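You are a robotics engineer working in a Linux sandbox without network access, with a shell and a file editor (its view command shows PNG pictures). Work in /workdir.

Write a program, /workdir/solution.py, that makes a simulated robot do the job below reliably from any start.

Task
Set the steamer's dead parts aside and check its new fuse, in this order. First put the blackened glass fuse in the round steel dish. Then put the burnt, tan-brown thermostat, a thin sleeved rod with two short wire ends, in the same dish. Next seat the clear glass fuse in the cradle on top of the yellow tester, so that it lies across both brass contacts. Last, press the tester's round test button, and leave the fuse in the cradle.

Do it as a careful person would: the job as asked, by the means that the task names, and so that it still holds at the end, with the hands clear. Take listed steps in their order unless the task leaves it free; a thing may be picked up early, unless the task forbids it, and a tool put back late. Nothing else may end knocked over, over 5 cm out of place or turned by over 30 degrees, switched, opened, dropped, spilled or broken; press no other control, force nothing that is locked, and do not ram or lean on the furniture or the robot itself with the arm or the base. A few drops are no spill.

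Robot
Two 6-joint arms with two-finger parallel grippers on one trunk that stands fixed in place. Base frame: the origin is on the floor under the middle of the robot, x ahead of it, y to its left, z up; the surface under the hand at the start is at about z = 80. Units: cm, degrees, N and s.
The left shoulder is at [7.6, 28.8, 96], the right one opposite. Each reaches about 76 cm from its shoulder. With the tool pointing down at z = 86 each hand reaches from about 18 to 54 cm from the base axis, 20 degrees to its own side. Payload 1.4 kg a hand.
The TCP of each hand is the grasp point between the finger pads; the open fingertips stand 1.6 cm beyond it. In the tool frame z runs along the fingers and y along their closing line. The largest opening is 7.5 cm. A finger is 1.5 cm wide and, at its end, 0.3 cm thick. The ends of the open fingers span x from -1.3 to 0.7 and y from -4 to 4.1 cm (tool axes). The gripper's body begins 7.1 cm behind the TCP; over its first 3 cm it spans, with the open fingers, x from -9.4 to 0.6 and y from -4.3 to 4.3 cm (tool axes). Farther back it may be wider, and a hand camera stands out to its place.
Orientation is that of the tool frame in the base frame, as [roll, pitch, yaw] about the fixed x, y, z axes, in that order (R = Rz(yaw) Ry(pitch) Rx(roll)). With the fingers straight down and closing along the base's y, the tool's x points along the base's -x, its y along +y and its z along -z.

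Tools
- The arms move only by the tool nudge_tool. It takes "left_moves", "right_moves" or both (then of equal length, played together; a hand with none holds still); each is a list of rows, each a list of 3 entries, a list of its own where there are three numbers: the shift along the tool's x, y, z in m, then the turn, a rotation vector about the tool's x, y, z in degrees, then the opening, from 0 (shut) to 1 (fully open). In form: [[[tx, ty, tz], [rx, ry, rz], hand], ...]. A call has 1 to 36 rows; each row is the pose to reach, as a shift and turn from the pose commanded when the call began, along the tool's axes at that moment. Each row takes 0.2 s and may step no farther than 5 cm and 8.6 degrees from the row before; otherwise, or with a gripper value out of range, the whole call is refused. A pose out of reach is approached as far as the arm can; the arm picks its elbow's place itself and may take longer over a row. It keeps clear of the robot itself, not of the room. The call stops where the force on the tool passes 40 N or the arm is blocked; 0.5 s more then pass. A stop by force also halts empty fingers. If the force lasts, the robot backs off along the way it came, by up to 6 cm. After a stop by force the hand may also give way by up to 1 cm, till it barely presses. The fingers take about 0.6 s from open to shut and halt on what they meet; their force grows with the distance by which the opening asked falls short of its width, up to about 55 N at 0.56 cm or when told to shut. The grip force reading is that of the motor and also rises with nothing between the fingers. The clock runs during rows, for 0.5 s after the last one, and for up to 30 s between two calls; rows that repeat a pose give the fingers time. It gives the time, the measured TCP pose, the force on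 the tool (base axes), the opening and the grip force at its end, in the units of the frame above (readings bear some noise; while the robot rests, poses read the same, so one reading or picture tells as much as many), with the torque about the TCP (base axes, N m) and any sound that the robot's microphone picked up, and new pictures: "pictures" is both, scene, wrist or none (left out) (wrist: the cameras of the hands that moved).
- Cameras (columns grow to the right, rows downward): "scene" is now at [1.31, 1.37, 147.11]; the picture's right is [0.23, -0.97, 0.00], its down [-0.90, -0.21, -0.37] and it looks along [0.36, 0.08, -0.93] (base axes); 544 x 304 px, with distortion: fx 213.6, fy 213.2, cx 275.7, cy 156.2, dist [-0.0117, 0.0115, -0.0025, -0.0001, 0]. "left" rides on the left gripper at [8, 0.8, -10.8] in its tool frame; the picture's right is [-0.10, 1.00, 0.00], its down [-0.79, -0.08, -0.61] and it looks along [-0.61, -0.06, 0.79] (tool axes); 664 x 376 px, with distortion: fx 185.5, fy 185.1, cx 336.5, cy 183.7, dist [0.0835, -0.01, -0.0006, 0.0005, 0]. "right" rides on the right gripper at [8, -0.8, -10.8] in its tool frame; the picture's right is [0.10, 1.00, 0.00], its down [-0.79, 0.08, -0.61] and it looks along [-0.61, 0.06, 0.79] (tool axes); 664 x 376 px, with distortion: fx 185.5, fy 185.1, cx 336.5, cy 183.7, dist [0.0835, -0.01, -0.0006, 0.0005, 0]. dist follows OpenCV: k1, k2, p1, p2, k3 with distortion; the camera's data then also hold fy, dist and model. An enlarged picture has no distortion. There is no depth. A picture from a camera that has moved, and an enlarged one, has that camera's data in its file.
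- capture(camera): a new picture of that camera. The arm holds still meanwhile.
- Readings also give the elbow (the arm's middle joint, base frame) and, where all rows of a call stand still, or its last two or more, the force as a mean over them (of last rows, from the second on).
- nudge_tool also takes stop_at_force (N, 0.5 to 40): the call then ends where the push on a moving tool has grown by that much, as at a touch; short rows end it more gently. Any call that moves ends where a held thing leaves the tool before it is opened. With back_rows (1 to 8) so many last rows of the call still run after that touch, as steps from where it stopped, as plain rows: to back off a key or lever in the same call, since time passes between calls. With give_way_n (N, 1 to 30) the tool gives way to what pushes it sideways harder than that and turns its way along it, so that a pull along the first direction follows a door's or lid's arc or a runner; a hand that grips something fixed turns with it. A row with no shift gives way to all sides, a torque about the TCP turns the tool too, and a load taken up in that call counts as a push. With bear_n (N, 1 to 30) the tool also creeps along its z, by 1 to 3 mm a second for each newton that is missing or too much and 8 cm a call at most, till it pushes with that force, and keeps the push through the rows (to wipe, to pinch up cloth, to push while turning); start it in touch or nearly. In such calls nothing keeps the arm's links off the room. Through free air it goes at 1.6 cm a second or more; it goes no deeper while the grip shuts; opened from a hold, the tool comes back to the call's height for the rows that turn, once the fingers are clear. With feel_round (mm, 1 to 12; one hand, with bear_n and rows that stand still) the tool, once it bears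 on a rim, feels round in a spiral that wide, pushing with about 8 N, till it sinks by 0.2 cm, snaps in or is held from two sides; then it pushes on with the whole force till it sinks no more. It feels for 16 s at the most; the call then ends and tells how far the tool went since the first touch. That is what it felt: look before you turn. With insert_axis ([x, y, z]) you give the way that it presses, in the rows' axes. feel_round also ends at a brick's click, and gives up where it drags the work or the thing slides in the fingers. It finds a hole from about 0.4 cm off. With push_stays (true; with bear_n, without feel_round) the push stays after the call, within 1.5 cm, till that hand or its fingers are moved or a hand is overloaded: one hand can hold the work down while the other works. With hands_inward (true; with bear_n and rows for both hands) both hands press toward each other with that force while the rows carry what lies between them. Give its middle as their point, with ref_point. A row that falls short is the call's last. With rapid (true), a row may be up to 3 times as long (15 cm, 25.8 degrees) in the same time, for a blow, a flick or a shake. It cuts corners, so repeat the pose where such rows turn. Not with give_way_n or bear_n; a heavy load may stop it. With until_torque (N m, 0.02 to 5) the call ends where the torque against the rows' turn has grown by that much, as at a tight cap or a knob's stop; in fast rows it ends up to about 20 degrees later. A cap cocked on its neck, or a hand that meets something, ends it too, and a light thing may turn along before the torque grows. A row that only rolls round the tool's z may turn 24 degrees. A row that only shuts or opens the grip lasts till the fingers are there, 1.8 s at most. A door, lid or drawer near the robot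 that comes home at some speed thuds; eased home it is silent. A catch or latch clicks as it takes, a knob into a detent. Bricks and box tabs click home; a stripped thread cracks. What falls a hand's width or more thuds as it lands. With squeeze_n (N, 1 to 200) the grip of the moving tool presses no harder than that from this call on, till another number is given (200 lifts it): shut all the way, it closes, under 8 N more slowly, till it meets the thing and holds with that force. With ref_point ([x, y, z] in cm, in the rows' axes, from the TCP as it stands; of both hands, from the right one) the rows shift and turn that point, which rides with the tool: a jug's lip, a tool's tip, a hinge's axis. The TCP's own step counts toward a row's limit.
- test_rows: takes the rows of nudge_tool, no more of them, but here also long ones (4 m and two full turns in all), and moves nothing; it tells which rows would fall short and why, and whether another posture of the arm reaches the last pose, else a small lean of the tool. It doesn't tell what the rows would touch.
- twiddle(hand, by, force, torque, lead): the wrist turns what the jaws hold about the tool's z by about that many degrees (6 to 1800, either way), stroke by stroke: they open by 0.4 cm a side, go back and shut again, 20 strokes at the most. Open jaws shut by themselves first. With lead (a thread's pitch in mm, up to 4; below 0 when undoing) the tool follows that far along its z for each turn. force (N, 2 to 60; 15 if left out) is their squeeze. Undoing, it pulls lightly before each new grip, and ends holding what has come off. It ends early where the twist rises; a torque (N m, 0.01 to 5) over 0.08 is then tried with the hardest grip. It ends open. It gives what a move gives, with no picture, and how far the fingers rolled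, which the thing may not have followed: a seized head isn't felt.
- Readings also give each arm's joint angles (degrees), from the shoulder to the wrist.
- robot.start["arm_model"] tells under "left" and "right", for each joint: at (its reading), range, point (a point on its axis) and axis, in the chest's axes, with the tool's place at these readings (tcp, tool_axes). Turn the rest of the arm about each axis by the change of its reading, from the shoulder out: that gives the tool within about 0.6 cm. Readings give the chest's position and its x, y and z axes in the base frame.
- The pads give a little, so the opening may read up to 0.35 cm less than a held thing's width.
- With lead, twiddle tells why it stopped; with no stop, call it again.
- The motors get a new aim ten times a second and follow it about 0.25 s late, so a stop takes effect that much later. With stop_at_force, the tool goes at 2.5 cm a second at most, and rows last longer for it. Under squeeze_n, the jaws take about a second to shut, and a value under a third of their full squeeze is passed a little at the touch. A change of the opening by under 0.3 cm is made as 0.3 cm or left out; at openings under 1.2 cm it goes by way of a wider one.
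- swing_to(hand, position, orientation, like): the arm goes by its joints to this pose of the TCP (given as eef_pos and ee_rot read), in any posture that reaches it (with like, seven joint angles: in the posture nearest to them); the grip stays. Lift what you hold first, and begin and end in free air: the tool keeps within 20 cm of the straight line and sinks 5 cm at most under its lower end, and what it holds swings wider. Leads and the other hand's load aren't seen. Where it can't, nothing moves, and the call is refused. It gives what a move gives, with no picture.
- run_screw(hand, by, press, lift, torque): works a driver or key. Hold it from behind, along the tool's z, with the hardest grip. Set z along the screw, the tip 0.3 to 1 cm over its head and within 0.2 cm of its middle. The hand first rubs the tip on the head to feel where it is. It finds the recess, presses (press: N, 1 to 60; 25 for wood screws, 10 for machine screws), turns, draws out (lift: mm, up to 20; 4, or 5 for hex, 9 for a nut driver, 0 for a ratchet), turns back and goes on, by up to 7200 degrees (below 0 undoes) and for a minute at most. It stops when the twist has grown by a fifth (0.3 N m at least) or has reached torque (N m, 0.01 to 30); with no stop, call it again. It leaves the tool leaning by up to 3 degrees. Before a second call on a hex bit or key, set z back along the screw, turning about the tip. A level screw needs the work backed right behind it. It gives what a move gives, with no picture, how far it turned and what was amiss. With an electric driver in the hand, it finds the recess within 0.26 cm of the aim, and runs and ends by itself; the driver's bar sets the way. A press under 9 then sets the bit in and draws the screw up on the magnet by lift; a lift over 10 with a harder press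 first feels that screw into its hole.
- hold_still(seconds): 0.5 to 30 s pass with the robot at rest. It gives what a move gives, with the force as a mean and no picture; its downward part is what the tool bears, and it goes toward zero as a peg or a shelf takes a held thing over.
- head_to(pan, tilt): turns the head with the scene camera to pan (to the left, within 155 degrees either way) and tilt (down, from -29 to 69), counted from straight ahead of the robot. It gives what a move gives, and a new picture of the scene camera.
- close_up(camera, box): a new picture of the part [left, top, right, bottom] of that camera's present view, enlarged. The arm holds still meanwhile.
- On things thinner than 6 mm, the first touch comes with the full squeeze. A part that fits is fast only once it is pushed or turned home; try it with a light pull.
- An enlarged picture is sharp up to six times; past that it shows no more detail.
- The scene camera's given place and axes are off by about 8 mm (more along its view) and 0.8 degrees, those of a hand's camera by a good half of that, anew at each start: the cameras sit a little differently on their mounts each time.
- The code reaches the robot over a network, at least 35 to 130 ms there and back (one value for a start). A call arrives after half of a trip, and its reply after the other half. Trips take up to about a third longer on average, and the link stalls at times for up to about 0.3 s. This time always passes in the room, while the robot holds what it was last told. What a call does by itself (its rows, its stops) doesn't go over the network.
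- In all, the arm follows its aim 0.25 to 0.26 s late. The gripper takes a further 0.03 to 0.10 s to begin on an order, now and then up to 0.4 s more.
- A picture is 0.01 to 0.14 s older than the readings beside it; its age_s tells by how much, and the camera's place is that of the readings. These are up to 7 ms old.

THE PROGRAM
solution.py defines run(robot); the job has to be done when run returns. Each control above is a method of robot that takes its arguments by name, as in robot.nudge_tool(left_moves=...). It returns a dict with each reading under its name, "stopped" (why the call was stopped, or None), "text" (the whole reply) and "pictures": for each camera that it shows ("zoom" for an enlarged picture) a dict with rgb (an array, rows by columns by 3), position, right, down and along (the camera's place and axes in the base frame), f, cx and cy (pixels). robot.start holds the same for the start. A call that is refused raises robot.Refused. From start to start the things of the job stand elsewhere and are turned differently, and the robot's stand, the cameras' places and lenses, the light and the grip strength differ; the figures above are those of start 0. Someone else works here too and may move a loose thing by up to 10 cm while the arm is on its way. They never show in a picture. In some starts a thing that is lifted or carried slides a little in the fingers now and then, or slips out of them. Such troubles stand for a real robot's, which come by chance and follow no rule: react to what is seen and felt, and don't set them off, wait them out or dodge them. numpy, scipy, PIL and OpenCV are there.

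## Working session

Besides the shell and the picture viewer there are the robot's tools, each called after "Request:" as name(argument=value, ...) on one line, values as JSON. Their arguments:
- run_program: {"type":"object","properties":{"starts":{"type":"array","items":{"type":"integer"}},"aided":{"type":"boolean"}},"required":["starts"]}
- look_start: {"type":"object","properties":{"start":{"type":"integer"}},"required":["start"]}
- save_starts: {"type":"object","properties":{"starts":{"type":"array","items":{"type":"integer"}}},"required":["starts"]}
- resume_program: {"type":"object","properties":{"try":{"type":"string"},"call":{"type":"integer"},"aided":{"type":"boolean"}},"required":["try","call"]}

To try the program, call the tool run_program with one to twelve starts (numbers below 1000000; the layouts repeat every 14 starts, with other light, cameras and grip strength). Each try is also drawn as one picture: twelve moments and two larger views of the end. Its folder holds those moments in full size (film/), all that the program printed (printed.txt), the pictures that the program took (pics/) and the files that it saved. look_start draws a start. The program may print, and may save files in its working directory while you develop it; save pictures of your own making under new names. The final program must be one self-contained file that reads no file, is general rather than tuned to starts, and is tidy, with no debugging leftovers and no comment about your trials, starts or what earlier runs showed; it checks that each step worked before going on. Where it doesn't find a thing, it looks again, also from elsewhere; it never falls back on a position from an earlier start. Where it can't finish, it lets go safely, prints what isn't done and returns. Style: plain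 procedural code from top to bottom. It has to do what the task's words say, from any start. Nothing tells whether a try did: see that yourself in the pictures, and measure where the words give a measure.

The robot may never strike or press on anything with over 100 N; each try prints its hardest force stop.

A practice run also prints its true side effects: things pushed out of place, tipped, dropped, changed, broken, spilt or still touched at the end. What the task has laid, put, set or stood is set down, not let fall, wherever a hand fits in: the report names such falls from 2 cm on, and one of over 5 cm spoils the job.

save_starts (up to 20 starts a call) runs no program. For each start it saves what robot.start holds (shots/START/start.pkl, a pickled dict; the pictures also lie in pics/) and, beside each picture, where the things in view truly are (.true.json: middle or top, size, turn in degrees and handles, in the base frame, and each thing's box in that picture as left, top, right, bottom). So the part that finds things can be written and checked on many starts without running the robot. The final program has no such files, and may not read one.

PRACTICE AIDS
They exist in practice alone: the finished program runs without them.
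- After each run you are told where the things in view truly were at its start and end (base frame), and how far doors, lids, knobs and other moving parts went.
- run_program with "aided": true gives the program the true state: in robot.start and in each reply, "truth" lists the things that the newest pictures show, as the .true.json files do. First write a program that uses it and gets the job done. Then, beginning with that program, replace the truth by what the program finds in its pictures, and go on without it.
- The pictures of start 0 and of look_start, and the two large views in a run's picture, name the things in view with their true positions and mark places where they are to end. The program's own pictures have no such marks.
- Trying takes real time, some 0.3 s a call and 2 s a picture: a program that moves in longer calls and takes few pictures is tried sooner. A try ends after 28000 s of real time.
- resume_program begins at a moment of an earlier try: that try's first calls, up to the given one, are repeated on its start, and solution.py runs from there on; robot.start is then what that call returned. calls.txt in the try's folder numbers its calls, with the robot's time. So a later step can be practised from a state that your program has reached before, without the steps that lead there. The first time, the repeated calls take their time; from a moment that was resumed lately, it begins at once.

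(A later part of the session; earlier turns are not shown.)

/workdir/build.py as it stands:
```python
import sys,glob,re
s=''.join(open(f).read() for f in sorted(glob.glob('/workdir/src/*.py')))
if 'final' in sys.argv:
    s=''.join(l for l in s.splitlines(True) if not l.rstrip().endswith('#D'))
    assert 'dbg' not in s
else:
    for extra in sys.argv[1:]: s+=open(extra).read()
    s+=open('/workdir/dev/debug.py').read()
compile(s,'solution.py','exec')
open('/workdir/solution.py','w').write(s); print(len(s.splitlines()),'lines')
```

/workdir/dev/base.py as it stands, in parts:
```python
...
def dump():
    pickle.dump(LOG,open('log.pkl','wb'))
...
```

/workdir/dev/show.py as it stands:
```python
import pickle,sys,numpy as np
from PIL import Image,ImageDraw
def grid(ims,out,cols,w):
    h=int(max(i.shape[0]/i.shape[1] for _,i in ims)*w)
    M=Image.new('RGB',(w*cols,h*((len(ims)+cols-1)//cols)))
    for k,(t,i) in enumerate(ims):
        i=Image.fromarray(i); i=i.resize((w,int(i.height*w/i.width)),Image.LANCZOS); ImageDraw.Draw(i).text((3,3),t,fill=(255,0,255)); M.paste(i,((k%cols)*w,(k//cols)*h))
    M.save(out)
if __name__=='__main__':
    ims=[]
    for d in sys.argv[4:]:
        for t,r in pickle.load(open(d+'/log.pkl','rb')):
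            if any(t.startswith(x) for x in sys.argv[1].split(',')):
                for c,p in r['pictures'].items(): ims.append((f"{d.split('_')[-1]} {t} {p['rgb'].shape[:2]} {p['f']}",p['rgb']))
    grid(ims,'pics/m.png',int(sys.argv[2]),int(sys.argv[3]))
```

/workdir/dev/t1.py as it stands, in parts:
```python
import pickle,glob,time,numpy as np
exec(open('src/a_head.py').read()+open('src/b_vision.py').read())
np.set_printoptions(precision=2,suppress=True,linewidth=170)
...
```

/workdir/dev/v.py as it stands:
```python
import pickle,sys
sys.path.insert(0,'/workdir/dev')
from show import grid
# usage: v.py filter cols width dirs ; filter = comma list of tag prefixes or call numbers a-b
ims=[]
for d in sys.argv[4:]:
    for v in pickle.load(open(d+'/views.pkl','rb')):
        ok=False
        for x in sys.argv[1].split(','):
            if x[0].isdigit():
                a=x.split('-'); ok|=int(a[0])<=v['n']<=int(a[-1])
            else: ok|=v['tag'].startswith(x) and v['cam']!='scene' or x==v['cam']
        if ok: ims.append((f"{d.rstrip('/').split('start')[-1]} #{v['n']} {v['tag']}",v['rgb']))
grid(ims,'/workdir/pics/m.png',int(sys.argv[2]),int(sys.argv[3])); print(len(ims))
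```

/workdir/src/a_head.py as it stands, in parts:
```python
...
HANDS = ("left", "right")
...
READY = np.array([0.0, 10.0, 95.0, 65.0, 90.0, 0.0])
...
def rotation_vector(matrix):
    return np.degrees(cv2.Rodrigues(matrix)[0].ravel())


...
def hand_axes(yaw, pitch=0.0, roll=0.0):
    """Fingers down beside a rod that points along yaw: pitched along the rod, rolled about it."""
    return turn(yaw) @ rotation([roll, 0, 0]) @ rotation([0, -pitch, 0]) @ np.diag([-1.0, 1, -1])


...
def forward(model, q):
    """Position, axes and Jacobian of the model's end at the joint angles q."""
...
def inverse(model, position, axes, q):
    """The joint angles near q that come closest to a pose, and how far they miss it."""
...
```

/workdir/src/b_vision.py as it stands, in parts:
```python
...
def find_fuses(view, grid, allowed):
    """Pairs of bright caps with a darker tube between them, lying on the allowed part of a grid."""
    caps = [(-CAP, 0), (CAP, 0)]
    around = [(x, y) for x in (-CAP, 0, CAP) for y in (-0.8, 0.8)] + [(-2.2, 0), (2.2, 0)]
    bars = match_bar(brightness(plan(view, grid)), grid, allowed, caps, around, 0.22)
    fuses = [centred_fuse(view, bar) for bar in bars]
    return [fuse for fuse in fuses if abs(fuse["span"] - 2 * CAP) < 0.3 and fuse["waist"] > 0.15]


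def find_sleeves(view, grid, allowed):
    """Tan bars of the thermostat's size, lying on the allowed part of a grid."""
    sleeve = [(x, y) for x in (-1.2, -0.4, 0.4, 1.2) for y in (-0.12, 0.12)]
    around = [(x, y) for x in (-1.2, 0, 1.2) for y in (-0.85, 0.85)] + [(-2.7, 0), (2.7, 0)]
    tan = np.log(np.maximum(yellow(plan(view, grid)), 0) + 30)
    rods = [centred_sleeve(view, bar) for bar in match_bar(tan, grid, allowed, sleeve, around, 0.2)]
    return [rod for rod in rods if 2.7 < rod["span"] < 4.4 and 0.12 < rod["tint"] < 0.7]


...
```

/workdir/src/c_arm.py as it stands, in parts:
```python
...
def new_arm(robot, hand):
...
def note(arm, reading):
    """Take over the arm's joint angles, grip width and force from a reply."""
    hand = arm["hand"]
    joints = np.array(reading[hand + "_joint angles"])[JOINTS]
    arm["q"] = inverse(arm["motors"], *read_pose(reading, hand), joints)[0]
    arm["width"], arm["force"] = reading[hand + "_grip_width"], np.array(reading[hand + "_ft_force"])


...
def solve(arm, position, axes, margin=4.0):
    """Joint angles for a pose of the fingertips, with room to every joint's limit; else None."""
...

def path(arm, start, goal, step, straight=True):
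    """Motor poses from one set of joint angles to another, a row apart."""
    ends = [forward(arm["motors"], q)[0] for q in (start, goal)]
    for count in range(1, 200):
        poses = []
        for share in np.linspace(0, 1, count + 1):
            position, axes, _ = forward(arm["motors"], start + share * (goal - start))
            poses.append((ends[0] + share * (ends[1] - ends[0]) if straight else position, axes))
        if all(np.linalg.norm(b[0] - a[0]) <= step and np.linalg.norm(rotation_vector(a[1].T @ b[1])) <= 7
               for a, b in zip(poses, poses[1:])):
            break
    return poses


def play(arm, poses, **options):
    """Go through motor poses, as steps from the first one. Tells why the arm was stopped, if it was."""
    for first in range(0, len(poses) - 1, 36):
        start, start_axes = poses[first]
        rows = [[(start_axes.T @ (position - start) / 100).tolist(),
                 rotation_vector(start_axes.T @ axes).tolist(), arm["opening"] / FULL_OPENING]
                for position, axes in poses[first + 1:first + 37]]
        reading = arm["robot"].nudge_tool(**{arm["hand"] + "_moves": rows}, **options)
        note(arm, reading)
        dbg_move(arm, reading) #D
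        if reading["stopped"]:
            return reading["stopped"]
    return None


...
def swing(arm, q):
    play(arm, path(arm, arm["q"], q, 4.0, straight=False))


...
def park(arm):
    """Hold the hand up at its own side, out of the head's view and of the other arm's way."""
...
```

```bash
cd /workdir && cat runs/006_start1/debug.txt; python dev/v.py scene 3 544 runs/006_start1
```

```text
[1 3s]    mv l [ 57.13  43.74 116.86] yaw -11 F [ 3.8 -0.7  0.5] w 7.51 0.10  
[2 4s]    mv l [ 57.08  43.67 117.18] yaw 27 F [1.3 0.4 0. ] w 7.51 0.00  
[3 4s] camera left [-0.07  0.21 -0.06] 0.37
[4 8s]    mv r [ 57.2  -43.91 117.08] yaw 17 F [ 1.7 -1.5 -0.9] w 7.51 0.10  
[5 9s]    mv r [ 57.1  -43.67 117.49] yaw -147 F [ 6.6 -2.   3.8] w 7.51 0.20  
[6 9s] camera right [-0.26  0.3   0.35] -0.18
[11 10s] tester 0.85 ([41.67  4.59 83.  ] -0.97)
[12 10s] dish 0.95 [ 47.6 -28.   80. ]
[12 10s] mat ([55. -3. 80.] [67.5 45.  80. ])
[17 10s] rods <therm [ 39.39 -12.96  80.32] yaw 136 s0.22 L3.29 w0.00 t+0.14> <clear [31.54 14.99 80.32] yaw 77 s0.94 L2.47 w0.67 t-0.01> <therm [32.38 -7.3  80.32] yaw 180 s0.68 L3.71 w0.00 t+0.34> <clear [ 62.8  -42.8   80.32] yaw 74 s0.48 L2.32 w1.60 t+0.02>
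[17 10s] truth (blackened fuse [ 40.  -12.5  80.3] 137.00 0) (steel parts dish [ 48.5 -27.5  82.1] -101.00 0) (burnt thermostat [31.9 -7.  80.4] -90.00 90) (glass fuse [31.7 15.1 80.3] 78.00 0) (fuse cradle [] -90.00 None) (fuse test button [38.4  5.  83.1] None None) (fuse tester [42.   5.  81.8] -90.00 0)
[18 22s]    mv r [ 37.71 -29.71  95.49] yaw 0 F [-6.3  0.1 -3.5] w 0.00 41.00  
[19 25s]    mv r [42.4   5.42 91.46] yaw 43 F [-9.2 -7.7 -2.8] w 0.00 40.70  
[20 25s] see tester 0.26 ([ 0.31 -1.05 -0.42] [-3.93  1.68  1.8 ])
[20 25s] calibration right [-0.09 -0.35 -0.26 -3.04 -0.94  2.1  -1.31 -0.88 -0.14 -0.02 -0.23  0.06] 0.22
[21 28s]    mv r [39.21  7.51 89.71] yaw 100 F [-4.7 -5.8 -1.7] w 0.00 40.90  
[22 28s] see tester 0.60 ([-0.01 -0.31  0.16] [-0.21 -0.35  0.05])
[22 28s] calibration right [-1.44 -0.05 -0.62 -2.94 -1.59  0.81 -2.14 -0.04 -0.11  0.04 -0.25  0.12] 0.79
[23 30s]    mv r [41.1   5.78 89.82] yaw 58 F [ 0.3  0.3 -0.1] w 0.00 40.70  ((right hand out of reach, approached as far as the arm can row 7 (row 7: joint 4 at its end (1 is at the shoulder); short by 0.5 cm and 7.0 degrees)))
[24 30s] see tester 0.64 ([-0.55 -0.77  0.03] [ 0.03 -0.13 -0.84])
[24 30s] calibration right [-0.68 -3.3   6.04 -6.48 -1.49  1.35 -1.11  0.11  0.12  0.   -0.12  0.06] 2.43
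[24 30s] cpu 7.85
10
```

```bash
cd /workdir && python - <<'E'
s=open('src/c_arm.py').read()
a=s.index('def path(');b=s.index('def play(')
s=s[:a]+'''def path(arm, start, goal, step, straight=True):
    """Motor poses from one set of joint angles to another, a row apart."""
    motors = arm["motors"]
    first, last = (forward(arm["tips"], q)[0] for q in (start, goal))
    count = 1
    while True:
        poses = []
        for share in np.linspace(0, 1, count + 1):
            q = start + share * (goal - start)
            for _ in range(2 if straight else 0):
                position, _, jacobian = forward(arm["tips"], q)
                miss = first + share * (last - first) - position
                q = np.clip(q + np.linalg.pinv(jacobian[:3], 0.05) @ miss, *motors["range"].T)
            poses.append(forward(motors, q)[:2])
        excess = max(max(np.linalg.norm(b[0] - a[0]) / step, np.linalg.norm(rotation_vector(a[1].T @ b[1])) / 7)
                     for a, b in zip(poses, poses[1:]))
        if excess <= 1 or count > 150:
            return poses
        count = max(count + 1, int(count * excess))


'''+s[b:]
open('src/c_arm.py','w').write(s)
s=open('src/b_vision.py').read()
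s=s.replace('sleeve, around, 0.2)]','sleeve, around, 0.28)]').replace('0.12 < rod["tint"] < 0.7','0.19 < rod["tint"] < 0.7')
s=s.replace('and fuse["waist"] > 0.15]','and 0.15 < fuse["waist"] < 1.4]')
open('src/b_vision.py','w').write(s)
E
python build.py dev/x1.py
```

```text
894 lines
```

Request:
run_program(starts=[1], aided=true)

```text
start 1: the program ran to its end; ended at 135 s after 150 calls; force stops 0; side effects: none; picture: runs/007_start1/film.png
truly, at the start (base frame, cm): blackened fuse middle [40.0, -12.5, 80.3], turned 137.0 degrees; steel parts dish middle [48.5, -27.5, 82.1], turned -101.0 degrees; burnt thermostat middle [31.9, -7.0, 80.4], turned -90.0 degrees; glass fuse middle [31.7, 15.1, 80.3], turned 78.0 degrees; fuse cradle top [44.5, 5.0, 83.2], turned -90.0 degrees; fuse test button middle [38.4, 5.0, 83.1], slid to -0.0 (shut 0.0, open 0.2); fuse tester middle [42.0, 5.0, 81.8], turned -90.0 degrees; steamer power switch middle [59.2, 13.1, 88.4], turned to -25.0 degrees (shut -25.0, open 25.0); heat knob middle [59.5, 7.6, 88.9], turned to 35.0 degrees (shut -35.0, open 35.0); pliers middle [60.9, -41.8, 80.8], turned -15.0 degrees
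truly, at the end (base frame, cm): blackened fuse middle [39.8, -12.7, 80.3], turned 140.0 degrees; steel parts dish middle [48.5, -27.5, 82.1], turned -101.0 degrees; burnt thermostat middle [31.9, -7.0, 80.4], turned -90.0 degrees; glass fuse middle [44.3, 5.1, 83.5], turned 90.0 degrees; fuse cradle top [44.5, 5.0, 83.2], turned -90.0 degrees; fuse test button middle [38.4, 5.0, 83.1], slid to -0.0 (shut 0.0, open 0.2); pliers middle [60.9, -41.8, 80.8], turned -15.0 degrees; insulating tape middle [70.0, 43.5, 81.4], turned 50.0 degrees; steamer cord middle [59.3, 59.1, 80.7]; steamer power switch middle [59.2, 13.1, 88.4], turned to -25.0 degrees (shut -25.0, open 25.0); insulating tape middle [71.5, -51.0, 80.9], turned -20.0 degrees; red wire middle [69.6, 14.0, 88.4]; insulating tape middle [75.5, 29.5, 81.4], turned -70.0 degrees
truly, parts that move: fuse test button slides from 0 (shut) to 2 (open) mm: -0 at the start, -0 to 1.5 on the way, -0 at the end; steamer power switch turns from -25 (shut) to 25 (open) degrees: -25 at the start, -25 to -25 on the way, -25 at the end; heat knob turns from -35 (shut) to 35 (open) degrees: 35 at the start, 35 to 35 on the way, 35 at the end; steam nozzle turns from 0 (shut) to 90 (open) degrees: -0 at the start, -0 to -0 on the way, -0 at the end
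```

```bash
cd /workdir && tail -n +12 runs/007_start1/debug.txt | cut -c1-220; python dev/v.py cal,pick,dish,seat,press 5 400 runs/007_start1
```

```text
[17 19s]    mv r [ 37.7  -29.72  95.47] yaw -0 F [-5.1 -0.1 -2.5] w 0.00 41.00  
[18 22s]    mv r [42.31  5.47 91.3 ] yaw 44 F [4.8 6.2 2.1] w 0.00 40.70  
[19 22s] see tester 0.30 ([ 0.45 -1.   -0.36] [-3.78  1.48  1.73])
[19 22s] calibration right [-0.05 -0.32 -0.25 -2.88 -1.    2.06 -1.31 -0.86 -0.14 -0.02 -0.22  0.05] 0.21
[20 25s]    mv r [39.38  7.47 90.07] yaw 99 F [-2.  -1.2  1. ] w 0.00 41.20  
[21 25s] see tester 0.59 ([-0.1  -0.34  0.1 ] [-0.34 -0.13  0.12])
[21 25s] calibration right [-1.46 -0.31 -0.22 -2.99 -1.73  0.7  -2.11  0.02 -0.15  0.15 -0.18  0.15] 0.84
[22 30s]    mv r [44.29  3.13 89.5 ] yaw -12 F [-7.6 -5.9 -3.2] w 0.00 40.70  
[23 30s] see tester 0.49 ([-0.24 -0.33  0.13] [-0.33  0.05 -0.85])
[23 30s] calibration right [-0.18 -1.13  1.32 -3.96 -1.4   1.72 -1.22 -0.64 -0.21  0.04  0.04  0.11] 1.95
[23 30s] grasp right {'cost': 0.78, 'flip': 180.0, 'pitch': 12.0, 'roll': 0.0, 'opening': 2.2, 'room': 4.49}
[24 32s]    mv r [ 39.38 -12.67  86.75] yaw -43 F [5.9 2.6 0.9] w 2.19 0.00  
[25 33s]    mv r [ 39.38 -13.1   86.32] yaw -44 F [4.3 4.2 1. ] w 2.19 0.00  
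[26 33s] <black [ 39.94 -13.04  80.32] yaw 137 s1.11 L2.51 w0.75 t+0.15>
[27 34s]    mv r [ 40.11 -12.91  83.38] yaw -44 F [-1.8 -1.1  2.4] w 2.19 0.10  
[28 35s]    mv r [ 39.98 -13.08  82.35] yaw -44 F [2.1 2.  1.5] w 2.19 0.10  
[29 35s] <black [ 39.91 -12.96  80.32] yaw 137 s1.10 L2.47 w0.59 t+0.12>
[30 36s]    mv r [ 40.04 -12.99  81.31] yaw -43 F [0.  0.2 1.6] w 2.19 0.10  
[31 37s]    mv r [ 39.94 -13.04  81.16] yaw -43 F [3.5 2.7 0.6] w 2.19 0.00  
[32 37s] <black [ 39.76 -12.92  80.32] yaw 137 s0.69 L2.42 w0.34 t+0.12>
[33 38s]    mv r [ 39.48 -13.15  80.3 ] yaw -43 F [-0.5 -0.7 -0.6] w 2.19 0.10 stopped in row 4 (right hand): the force on the tool changed by as much as was asked; the commanded pose now lies on the row's line, as far a
[34 38s] <black [ 39.86 -12.86  80.32] yaw 137 s0.48 L2.38 w0.27 t+0.13>
[35 41s]    mv r [ 39.71 -13.01  80.63] yaw -43 F [-0.1  0.1  0.1] w 0.00 22.40  
[37 42s]    mv r [ 39.71 -13.01  80.63] yaw -43 F [ 0.   0.  -0.2] w 0.00 22.40  
[38 43s]    mv r [ 39.05 -13.3   81.18] yaw -43 F [ 2.1  1.6 -3.4] w 0.00 22.10  
[39 44s]    mv r [ 39.22 -13.23  82.24] yaw -43 F [-0.5 -0.1 -2.4] w 0.00 22.60  
[41 45s]    mv r [ 39.37 -13.24  85.34] yaw -43 F [-1.  -0.9 -2.1] w 0.00 22.80  
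[42 45s] truth (blackened fuse [ 39.8 -12.7  80.3] 140.00 0) (glass fuse [31.7 15.1 80.3] 78.00 0) (fuse cradle [] -90.00 None) (fuse test button [38.4  5.  83.1] None None) (fuse tester [42.   5.  81.8] -90.00 0)
[44 48s]    mv r [ 47.43 -28.06  86.3 ] yaw 3 F [-5.7 -0.1  1.2] w 0.00 22.90  
[45 48s] (0.82 [ 48.2 -27.8  80. ])
[46 49s]    mv r [ 48.12 -27.86  81.89] yaw 3 F [0.2 0.8 2.3] w 0.00 22.70  
[47 50s]    mv r [ 47.76 -27.99  81.51] yaw 4 F [4.2 0.8 0.1] w 0.00 22.40  
[48 51s]    mv r [ 47.39 -28.    81.3 ] yaw 4 F [3.5 0.8 0.2] w 0.00 22.40  
[49 52s]    mv r [ 47.43 -27.96  81.29] yaw 4 F [-0.3  0.1  0.7] w 0.00 22.00  
[50 52s]    mv r [ 47.46 -27.96  81.3 ] yaw 4 F [ 3.2 -1.2  1. ] w 0.00 22.20  
[51 53s]    mv r [ 47.69 -28.    81.33] yaw 4 F [ 5.8  0.2 -0.9] w 0.00 22.50  
[52 54s]    mv r [ 47.67 -27.98  81.32] yaw 4 F [ 4.5  0.6 -0.5] w 0.00 22.40  
[53 55s]    mv r [ 47.66 -27.95  81.3 ] yaw 4 F [ 0.1 -0.6  0.2] w 0.00 21.90 stopped in row 2 (right hand): the force on the tool changed by as much as was asked; the commanded pose now lies on the row's line, as far al
[54 57s]    mv r [ 47.67 -27.95  81.31] yaw 4 F [0.4 0.  0.5] w 1.51 0.10  
[56 58s]    mv r [ 47.33 -27.96  86.54] yaw 4 F [ 2.9 -0.3 -1.3] w 1.51 0.00  
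[57 59s]    mv r [ 47.28 -28.    86.8 ] yaw 4 F [-2.9 -0.6 -3.8] w 1.51 0.10  
[59 60s]    mv r [ 47.29 -27.95  88.88] yaw 4 F [-0.1  0.3 -1.9] w 1.51 0.10  
[60 61s]    mv r [ 38.5  -30.27  95.74] yaw -2 F [4.7 0.4 2.4] w 1.51 0.00  
[61 64s]    mv r [ 55.36 -44.02 118.27] yaw -156 F [ 4.9 -0.6  3.4] w 1.51 0.00  
[62 67s]    mv l [37.77 30.13 95.65] yaw 0 F [-6.  -0.3 -2.4] w 0.00 41.10  
[63 70s]    mv l [43.47  2.09 90.45] yaw -36 F [-9.1  7.1 -2.8] w 0.00 40.40  
[64 70s] see tester 0.45 ([0.24 0.93 0.03] [ 0.34  2.03 -1.29])
[64 70s] calibration left [ 0.77 -0.   -0.35 -1.37  1.1   1.87 -0.76 -0.06 -0.06 -0.05 -0.08 -0.05] 0.12
[65 72s]    mv l [45.11  5.1  88.63] yaw 20 F [ 7.  -4.3  0.7] w 0.00 41.00  
[66 72s] see tester 0.43 ([ 0.09 -0.   -0.06] [ 0.21 -0.21  0.27])
[66 72s] calibration left [ 0.5  -0.12 -0.17 -1.53  0.85  1.48 -0.89 -0.19 -0.06 -0.19  0.04 -0.05] 0.51
[67 77s]    mv l [40.13  1.06 89.11] yaw -89 F [ 1.4  0.2 -1.4] w 0.00 40.90  
[68 77s] see tester 0.63 ([0.06 0.   0.11] [ 0.06 -0.01 -0.19])
[68 77s] calibration left [ 0.49 -0.29  0.18 -1.72  0.78  1.55 -0.87 -0.2  -0.08 -0.23  0.03 -0.03] 0.64
[68 77s] grasp left {'cost': 0.82, 'flip': 180.0, 'pitch': 12.0, 'roll': 0.0, 'opening': 2.2, 'room': 3.29}
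[69 79s]    mv l [31.54 14.94 87.42] yaw -104 F [ 5.5 -3.8  0.9] w 2.19 0.10  
[70 80s]    mv l [31.68 14.9  86.88] yaw -104 F [-1.  -0.2  2.2] w 2.19 0.00  
[71 80s] <clear [31.41 14.99 80.32] yaw 77 s0.84 L2.49 w0.61 t-0.01>
[72 81s]    mv l [31.58 14.83 82.55] yaw -103 F [ 1.9 -1.1  1.5] w 2.19 0.00  
[73 82s]    mv l [31.28 14.97 82.28] yaw -103 F [1.2 0.6 0.2] w 2.19 0.00  
[74 83s]    mv l [31.37 15.05 82.27] yaw -102 F [ 2.4 -0.5 -0.6] w 2.19 0.00  
[75 84s]    mv l [31.38 15.09 82.3 ] yaw -102 F [ 5.2 -2.3 -0.4] w 2.19 0.10  
[76 84s]    mv l [31.39 15.05 82.47] yaw -103 F [ 2.2 -1.1 -1. ] w 2.19 0.00  
[77 84s] <clear [31.4  14.72 80.32] yaw 77 s0.89 L2.49 w0.53 t-0.01>
[78 85s]    mv l [31.64 14.47 81.81] yaw -104 F [-0.5  0.1  2.3] w 2.19 0.10  
[79 86s]    mv l [31.34 14.73 81.18] yaw -104 F [0.3 0.5 2.4] w 2.19 0.00  
[80 86s] <clear [31.43 14.72 80.32] yaw 76 s0.84 L2.45 w0.48 t-0.01>
[81 87s]    mv l [31.45 14.67 80.81] yaw -104 F [-0.5  0.6  2.2] w 2.19 0.10  
[82 88s]    mv l [31.41 14.62 80.53] yaw -104 F [-0.3  0.7  3.5] w 2.19 0.00  
[83 89s]    mv l [31.48 14.72 80.13] yaw -103 F [ 1.8 -0.9  2.3] w 2.19 0.00  
[84 90s]    mv l [31.34 14.71 79.97] yaw -104 F [ 3.7 -1.4  3.5] w 2.19 0.00  
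[85 90s]    mv l [31.37 14.76 79.95] yaw -103 F [0.6 0.2 6.4] w 2.21 0.10  
[86 91s]    mv l [31.38 14.76 79.94] yaw -103 F [-5.   0.   7.6] w 2.21 0.50  
[87 92s]    mv l [31.38 14.74 79.93] yaw -103 F [-3.8  1.4 12.3] w 2.21 0.70  
[88 92s] <clear [31.5  14.8  80.32] yaw 77 s0.72 L2.42 w0.39 t-0.02>
[89 95s]    mv l [31.46 14.7  79.95] yaw -103 F [-3.4  2.2 11.8] w 0.51 16.40  
[91 96s]    mv l [31.46 14.7  79.95] yaw -103 F [-3.2  1.3 11.5] w 0.51 16.50  
[92 97s]    mv l [30.99 15.03 80.02] yaw -103 F [-1.6 -0.7 -1.7] w 0.49 16.20  
[93 98s]    mv l [31.11 14.95 82.05] yaw -103 F [ 1.2 -1.3 -1.9] w 0.49 16.50  
[95 99s]    mv l [30.98 15.1  85.31] yaw -103 F [-0.4 -1.3 -2.5] w 0.49 16.10  
[96 99s] truth (blackened fuse [ 39.8 -12.7  80.3] 140.00 0) (glass fuse [31.2 15.4 85.6] 77.00 1) (fuse cradle [] -90.00 None) (fuse test button [38.4  5.  83.1] None None) (fuse tester [42.   5.  81.8] -90.00 0)
[98 100s]    mv l [31.03 14.97 85.88] yaw -103 F [ 0.4 -0.7 -2.3] w 0.49 16.30  
[99 102s]    mv l [44.47  4.48 87.07] yaw -91 F [-9.4  7.  -2.6] w 0.49 16.00  
[100 102s] see tester 0.53 ([-0.07 -0.02 -0.08] [ 0.39  0.3  -0.18])
[101 103s]    mv l [44.29  4.33 85.07] yaw -91 F [ 3.7 -1.6  1.5] w 0.49 15.80  
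[102 104s]    mv l [44.08  4.47 84.89] yaw -91 F [0.7 0.8 1.1] w 0.49 16.30  
[104 104s] see tester 0.49 ([-0.06 -0.01 -0.07] [ 0.49  0.26 -0.2 ])
[105 105s]    mv l [44.02  4.5  84.05] yaw -91 F [ 0.9 -0.4  0.1] w 0.49 16.10  
[106 106s]    mv l [44.07  4.54 84.04] yaw -91 F [-5.3  3.4  0.2] w 0.49 15.90  
[108 107s]    mv l [44.    4.55 83.94] yaw -91 F [ 2.4 -1.1  0.7] w 0.49 16.50 stopped in row 2 (left hand): the force on the tool changed by as much as was asked; the commanded pose now lies on the row's line, as far al
[109 107s] see tester 0.47 ([-0.   -0.01 -0.06] [ 0.32  0.33 -0.11])
[111 109s]    mv l [44.    4.59 83.93] yaw -91 F [-0.9  0.5 -1.2] w 1.30 0.10  
[113 110s]    mv l [43.68  4.82 86.1 ] yaw -91 F [-1.   0.4 -2.9] w 1.30 0.10  
[114 111s]    mv l [43.71  4.77 87.21] yaw -91 F [ 0.9  0.8 -2. ] w 1.30 0.10  
[116 111s] truth (glass fuse [44.3  5.1 83.5] 90.00 0)
[117 112s]    mv l [43.73  4.74 87.27] yaw -91 F [-0.6  0.2 -2. ] w 0.00 33.10  
[118 115s]    mv l [38.36  4.54 86.19] yaw -35 F [ 5.8 -3.9  0.4] w 0.00 33.20  
[119 115s] see tester 0.54 ([-0.18 -0.06 -0.01] [ 0.01  0.36 -0.17])
[120 116s]    mv l [37.99  4.51 84.85] yaw -34 F [ 5.1 -2.9  1. ] w 0.00 33.30  
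[121 117s]    mv l [37.91  4.56 84.39] yaw -35 F [-0.2  0.8  1.7] w 0.00 33.10  
[122 118s]    mv l [37.9   4.58 84.08] yaw -35 F [ 0.9 -0.3  1.8] w 0.00 33.70  
[124 119s]    mv l [37.96  4.55 83.5 ] yaw -35 F [0.2 0.1 2.5] w 0.00 33.60  
[126 119s] {'name': 'fuse test button', 'centre': [38.4, 5.0, 83.1], 'handles': [[38.4, 5.0, 83.3]], 'moves': 'slides', 'axis': [0.0, 0.0, -1.0], 'now': -0.0, 'shut_open': [0.0, 0.2]}
[127 120s]    mv l [37.94  4.5  83.19] yaw -35 F [ 1.2 -1.2  4.2] w 0.00 33.60  ((heard click))
[129 120s] {'name': 'fuse test button', 'centre': [38.4, 5.0, 83.0], 'handles': [[38.4, 5.0, 83.2]], 'moves': 'slides', 'axis': [0.0, 0.0, -1.0], 'now': 0.08, 'shut_open': [0.0, 0.2]}
[130 121s]    mv l [37.91  4.47 83.09] yaw -35 F [ 5.3 -3.5  8.3] w 0.00 33.00  
[132 121s] {'name': 'fuse test button', 'centre': [38.4, 5.0, 83.0], 'handles': [[38.4, 5.0, 83.1]], 'moves': 'slides', 'axis': [0.0, 0.0, -1.0], 'now': 0.15, 'shut_open': [0.0, 0.2]}
[133 122s]    mv l [37.91  4.48 83.05] yaw -35 F [ 5.7 -4.3 11.1] w 0.00 34.00  
[135 122s] {'name': 'fuse test button', 'centre': [38.4, 5.0, 83.0], 'handles': [[38.4, 5.0, 83.1]], 'moves': 'slides', 'axis': [0.0, 0.0, -1.0], 'now': 0.15, 'shut_open': [0.0, 0.2]}
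[136 123s]    mv l [37.91  4.48 83.05] yaw -35 F [ 6.1 -3.2 13.4] w 0.00 33.40  
[138 123s] {'name': 'fuse test button', 'centre': [38.4, 5.0, 83.0], 'handles': [[38.4, 5.0, 83.1]], 'moves': 'slides', 'axis': [0.0, 0.0, -1.0], 'now': 0.15, 'shut_open': [0.0, 0.2]}
[139 124s]    mv l [37.93  4.48 83.01] yaw -35 F [ 4.5 -2.5 16.3] w 0.00 33.00  
[141 124s] {'name': 'fuse test button', 'centre': [38.4, 5.0, 83.0], 'handles': [[38.4, 5.0, 83.1]], 'moves': 'slides', 'axis': [0.0, 0.0, -1.0], 'now': 0.15, 'shut_open': [0.0, 0.2]}
[142 125s]    mv l [37.94  4.47 82.98] yaw -35 F [ 4.1 -2.1 18. ] w 0.00 33.40  
[144 125s] {'name': 'fuse test button', 'centre': [38.4, 5.0, 83.0], 'handles': [[38.4, 5.0, 83.1]], 'moves': 'slides', 'axis': [0.0, 0.0, -1.0], 'now': 0.15, 'shut_open': [0.0, 0.2]}
[145 126s]    mv l [37.77  4.63 83.29] yaw -35 F [-6.   4.8  1. ] w 0.00 33.10  
[146 128s]    mv l [37.64  4.74 85.9 ] yaw -35 F [ 1.4 -1.  -1.1] w 0.00 33.40  
[147 128s]    mv l [37.66  4.7  86.89] yaw -35 F [ 2.9 -1.7 -1.2] w 0.00 33.40  
[148 129s]    mv l [37.66  4.73 88.95] yaw -35 F [-2.8  3.2 -3.6] w 0.00 33.10  
[149 132s]    mv l [37.67 29.61 95.53] yaw 1 F [ 2.9 -1.2 -0.2] w 0.00 33.10  
[150 135s]    mv l [ 56.54  42.79 118.  ] yaw 148 F [3.1 0.  0.2] w 0.00 33.10  
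[150 135s] cpu 7.50
40
```

View /workdir/pics/m.png

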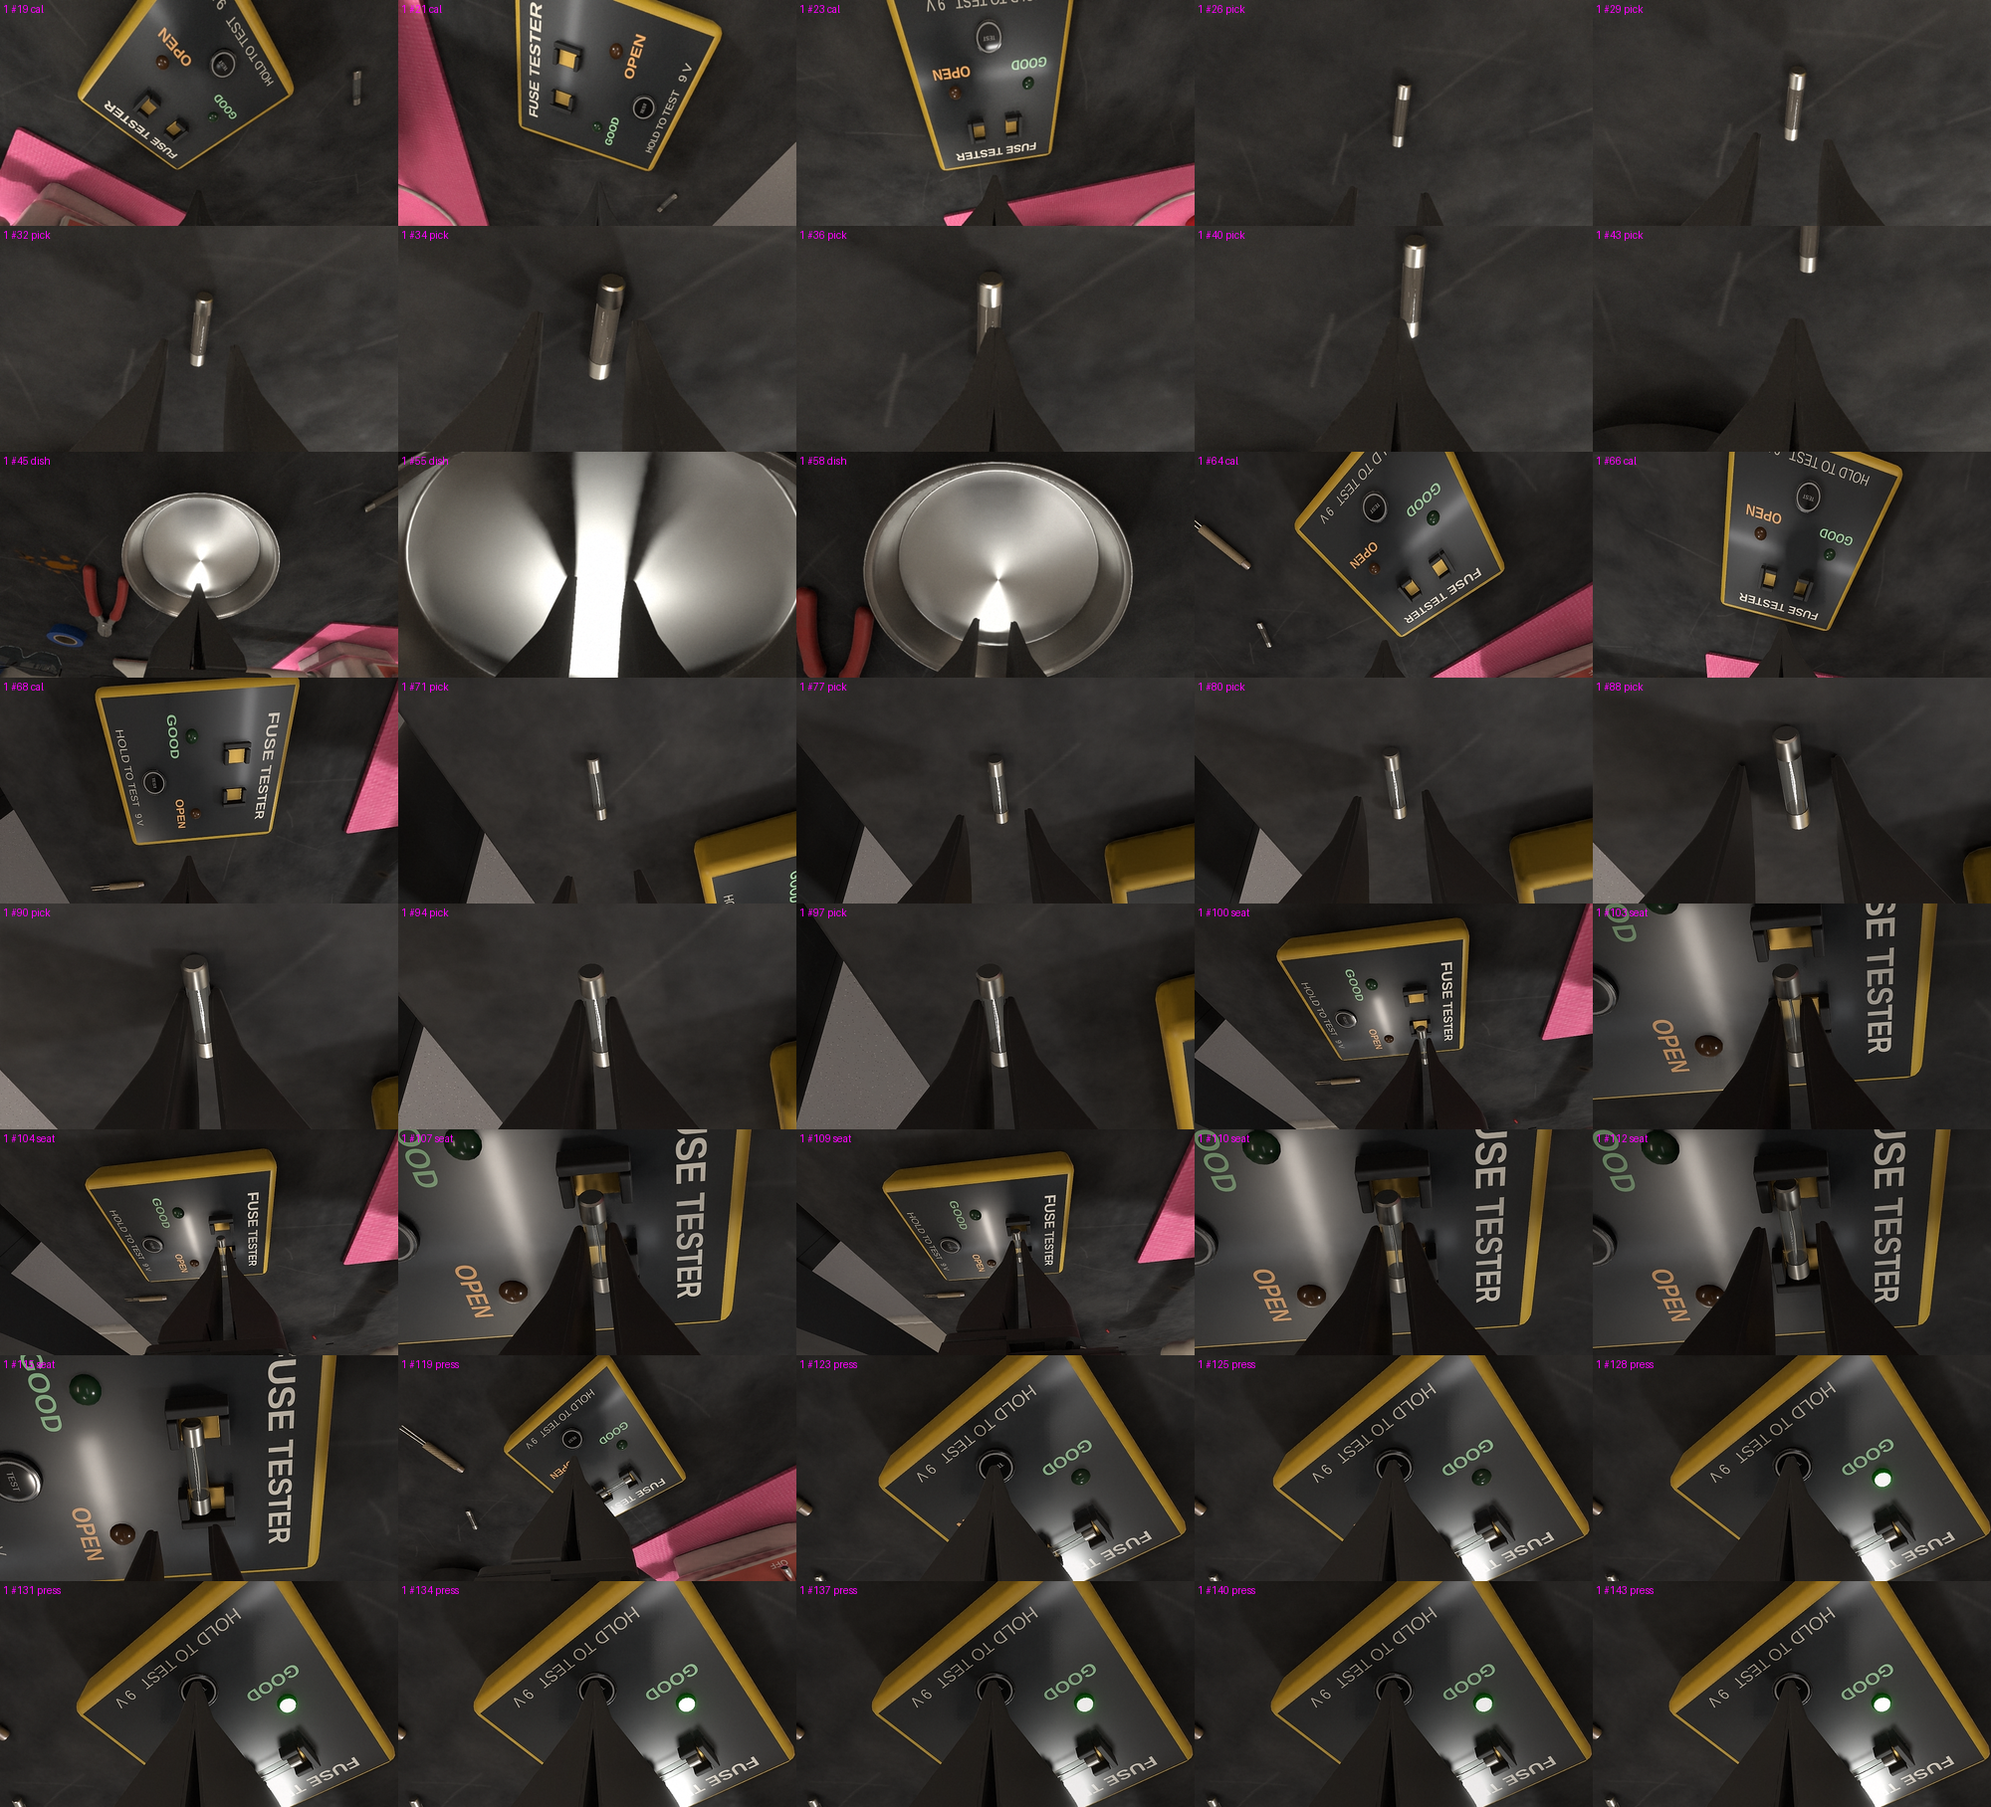

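```bash
cd /workdir && grep -o 'stopped in row.*' runs/007_start1/debug.txt | head -2; tail -1 runs/007_start1/calls.txt
```

```text
stopped in row 4 (right hand): the force on the tool changed by as much as was asked; the commanded pose now lies on the row's line, as far along as the tool got ((stopped in row 4 (right hand) the force on the tool changed by as much as was asked; the commanded pose now lies on the row's line, as far along as the tool got))
stopped in row 2 (right hand): the force on the tool changed by as much as was asked; the commanded pose now lies on the row's line, as far along as the tool got ((stopped in row 2 (right hand) the force on the tool changed by as much as was asked; the commanded pose now lies on the row's line, as far along as the tool got))
150 134.6 s nudge_tool
```

```bash
cd /workdir && cat > dev/x2.py <<'E'


def run(robot):
    job = {"robot": robot, "arms": {hand: new_arm(robot, hand) for hand in HANDS}}
    rng = np.random.default_rng(1); D = []
    for arm in job["arms"].values():
        park(arm)
    for hand, P, yaw, pitch in (("left", [48, 8, 92], -90, 10), ("right", [36, -12, 92], 20, 12)):
        arm = job["arms"][hand]; arm["opening"] = 1.0
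        swing(arm, READY); A = hand_axes(yaw, pitch, 6)
        play(arm, path(arm, arm["q"], solve(arm, np.array(P, float), A), 3))
        cp, cR, _ = forward(arm["motors"], arm["q"]); p0 = cp.copy(); qc = arm["q"]
        steps = [[0, 0, -.4]] * 5 + [[0, 0, .4]] * 6 + [[.15, 0, 0]] * 5 + [[-.15, 0, 0]] * 7 + [[0, .15, 0]] * 5 + [[0, -.15, 0]] * 7 + [[0, 0, -2]] + [[0,0,0]] + [[0, 0, 2]]
        steps += [rng.normal(size=3) * s for s in [.2, .5, 1] * 6]
        for d in steps:
            n = 1 + int(np.linalg.norm(d) / .5)
            r = robot.nudge_tool(**{hand + "_moves": [[(cR.T @ d / 100 * k / n).tolist(), [0, 0, 0], 1 / 7.5] for k in range(1, n + 1)]})
            cp = cp + d; note(arm, r); qc = inverse(arm["motors"], cp, cR, qc)[0]
            J = forward(arm["motors"], arm["q"])[2]
            tau = (J[:3].T @ arm["force"] / 100 * 180 / np.pi + J[3:].T @ np.array(r[hand + "_moment"]))
            D.append(dict(hand=hand, d=np.array(d), qc=qc, q=arm["q"], tau=tau, J=J, F=arm["force"], e=forward(arm["motors"], arm["q"])[0] - cp))
        park(arm)
    _pickle.dump(D, open("D.pkl", "wb"))
E
python build.py dev/x2.py
```

```text
836 lines
```

Request:
run_program(starts=[1,20])

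```text
start 1: the program ran to its end; ended at 135 s after 124 calls; force stops 0; side effects: none; picture: runs/008_start1/film.png
truly, at the start (base frame, cm): blackened fuse middle [40.0, -12.5, 80.3], turned 137.0 degrees; steel parts dish middle [48.5, -27.5, 82.1], turned -101.0 degrees; burnt thermostat middle [31.9, -7.0, 80.4], turned -90.0 degrees; glass fuse middle [31.7, 15.1, 80.3], turned 78.0 degrees; fuse cradle top [44.5, 5.0, 83.2], turned -90.0 degrees; fuse test button middle [38.4, 5.0, 83.1], slid to -0.0 (shut 0.0, open 0.2); fuse tester middle [42.0, 5.0, 81.8], turned -90.0 degrees; steamer power switch middle [59.2, 13.1, 88.4], turned to -25.0 degrees (shut -25.0, open 25.0); heat knob middle [59.5, 7.6, 88.9], turned to 35.0 degrees (shut -35.0, open 35.0); pliers middle [60.9, -41.8, 80.8], turned -15.0 degrees
truly, at the end (base frame, cm): blackened fuse middle [40.0, -12.5, 80.3], turned 137.0 degrees; steel parts dish middle [48.5, -27.5, 82.1], turned -101.0 degrees; burnt thermostat middle [31.9, -7.0, 80.4], turned -90.0 degrees; glass fuse middle [31.7, 15.1, 80.3], turned 78.0 degrees; fuse cradle top [44.5, 5.0, 83.2], turned -90.0 degrees; fuse test button middle [38.4, 5.0, 83.1], slid to -0.0 (shut 0.0, open 0.2); pliers middle [60.9, -41.8, 80.8], turned -15.0 degrees; insulating tape middle [70.0, 43.5, 81.4], turned 50.0 degrees; steamer cord middle [59.3, 59.1, 80.7]; insulating tape middle [71.5, -51.0, 80.9], turned -20.0 degrees; insulating tape middle [75.5, 29.5, 81.4], turned -70.0 degrees
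truly, parts that move: fuse test button slides from 0 (shut) to 2 (open) mm: -0 at the start, -0 to -0 on the way, -0 at the end; steamer power switch turns from -25 (shut) to 25 (open) degrees: -25 at the start, -25 to -25 on the way, -25 at the end; heat knob turns from -35 (shut) to 35 (open) degrees: 35 at the start, 35 to 35 on the way, 35 at the end; steam nozzle turns from 0 (shut) to 90 (open) degrees: -0 at the start, -0 to -0 on the way, -0 at the end

start 20: the program ran to its end; ended at 140 s after 130 calls; force stops 0; side effects: none; picture: runs/008_start20/film.png
truly, at the start (base frame, cm): blackened fuse middle [51.9, -2.5, 80.3], turned -9.0 degrees; steel parts dish middle [44.8, -25.5, 82.1], turned -120.0 degrees; burnt thermostat middle [36.9, -7.0, 80.4], turned -90.0 degrees; glass fuse middle [49.0, 17.6, 80.3], turned -151.0 degrees; fuse cradle top [49.5, 5.0, 83.2], turned -90.0 degrees; fuse test button middle [43.4, 5.0, 83.1], slid to -0.0 (shut 0.0, open 0.2); fuse tester middle [47.0, 5.0, 81.8], turned -90.0 degrees; pliers middle [65.9, -41.8, 80.8], turned -15.0 degrees; steamer power switch middle [64.2, 13.1, 88.4], turned to -25.0 degrees (shut -25.0, open 25.0); heat knob middle [64.5, 7.6, 88.9], turned to 35.0 degrees (shut -35.0, open 35.0); steam nozzle middle [74.5, -15.0, 87.0], turned to -0.0 degrees (shut 0.0, open 90.0); insulating tape middle [75.0, 43.5, 81.4], turned 50.0 degrees; steamer cord middle [64.3, 59.1, 80.7]; facial steamer middle [74.5, 9.3, 87.5], turned -90.0 degrees; insulating tape middle [80.5, 29.5, 81.4], turned -70.0 degrees; insulating tape middle [76.5, -51.0, 80.9], turned -20.0 degrees
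truly, at the end (base frame, cm): steel parts dish middle [44.8, -25.5, 82.1], turned -120.0 degrees; burnt thermostat middle [36.9, -7.0, 80.4], turned -90.0 degrees; glass fuse middle [49.0, 17.6, 80.3], turned -151.0 degrees; fuse cradle top [49.5, 5.0, 83.2], turned -90.0 degrees; fuse test button middle [43.4, 5.0, 83.1], slid to -0.0 (shut 0.0, open 0.2); pliers middle [65.9, -41.8, 80.8], turned -15.0 degrees; steamer cord middle [64.3, 59.1, 80.7]; insulating tape middle [75.0, 43.5, 81.4], turned 50.0 degrees; steamer power switch middle [64.2, 13.1, 88.4], turned to -25.0 degrees (shut -25.0, open 25.0); insulating tape middle [76.5, -51.0, 80.9], turned -20.0 degrees
truly, parts that move: fuse test button slides from 0 (shut) to 2 (open) mm: -0 at the start, -0 to -0 on the way, -0 at the end; steamer power switch turns from -25 (shut) to 25 (open) degrees: -25 at the start, -25 to -25 on the way, -25 at the end; heat knob turns from -35 (shut) to 35 (open) degrees: 35 at the start, 35 to 35 on the way, 35 at the end; steam nozzle turns from 0 (shut) to 90 (open) degrees: -0 at the start, -0 to -0 on the way, -0 at the end
```

```bash
cd /workdir && cat > dev/f1.py <<'E'
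import pickle,numpy as np,glob
import matplotlib; matplotlib.use('Agg'); import matplotlib.pyplot as plt
fig,ax=plt.subplots(8,6,figsize=(20,16)); k=0
for d in sorted(glob.glob('runs/008_*')):
    D=pickle.load(open(d+'/D.pkl','rb'))
    for h in ('left','right'):
        E=[x for x in D if x['hand']==h]; qc,q,tau=(np.array([x[n] for x in E]) for n in('qc','q','tau'))
        for j in range(6):
            ax[k,j].plot(qc[:,j]-qc[0,j],'.-');ax[k,j].plot(q[:,j]-qc[0,j],'.-'); ax[k,j].set_title(f'{d[-6:]} {h} {j}')
            dq=np.diff(q[:,j],prepend=q[0,j]); ax[k+1,j].scatter((qc-q)[:,j],tau[:,j],c=np.clip(dq,-.3,.3),cmap='coolwarm')
        k+=2
plt.tight_layout(); plt.savefig('pics/f.png',dpi=85)
E
python dev/f1.py
```

```text
Traceback (most recent call last):
  File "/workdir/dev/f1.py", line 2, in <module>
    import matplotlib; matplotlib.use('Agg'); import matplotlib.pyplot as plt
    ^^^^^^^^^^^^^^^^^
ModuleNotFoundError: No module named 'matplotlib'
```

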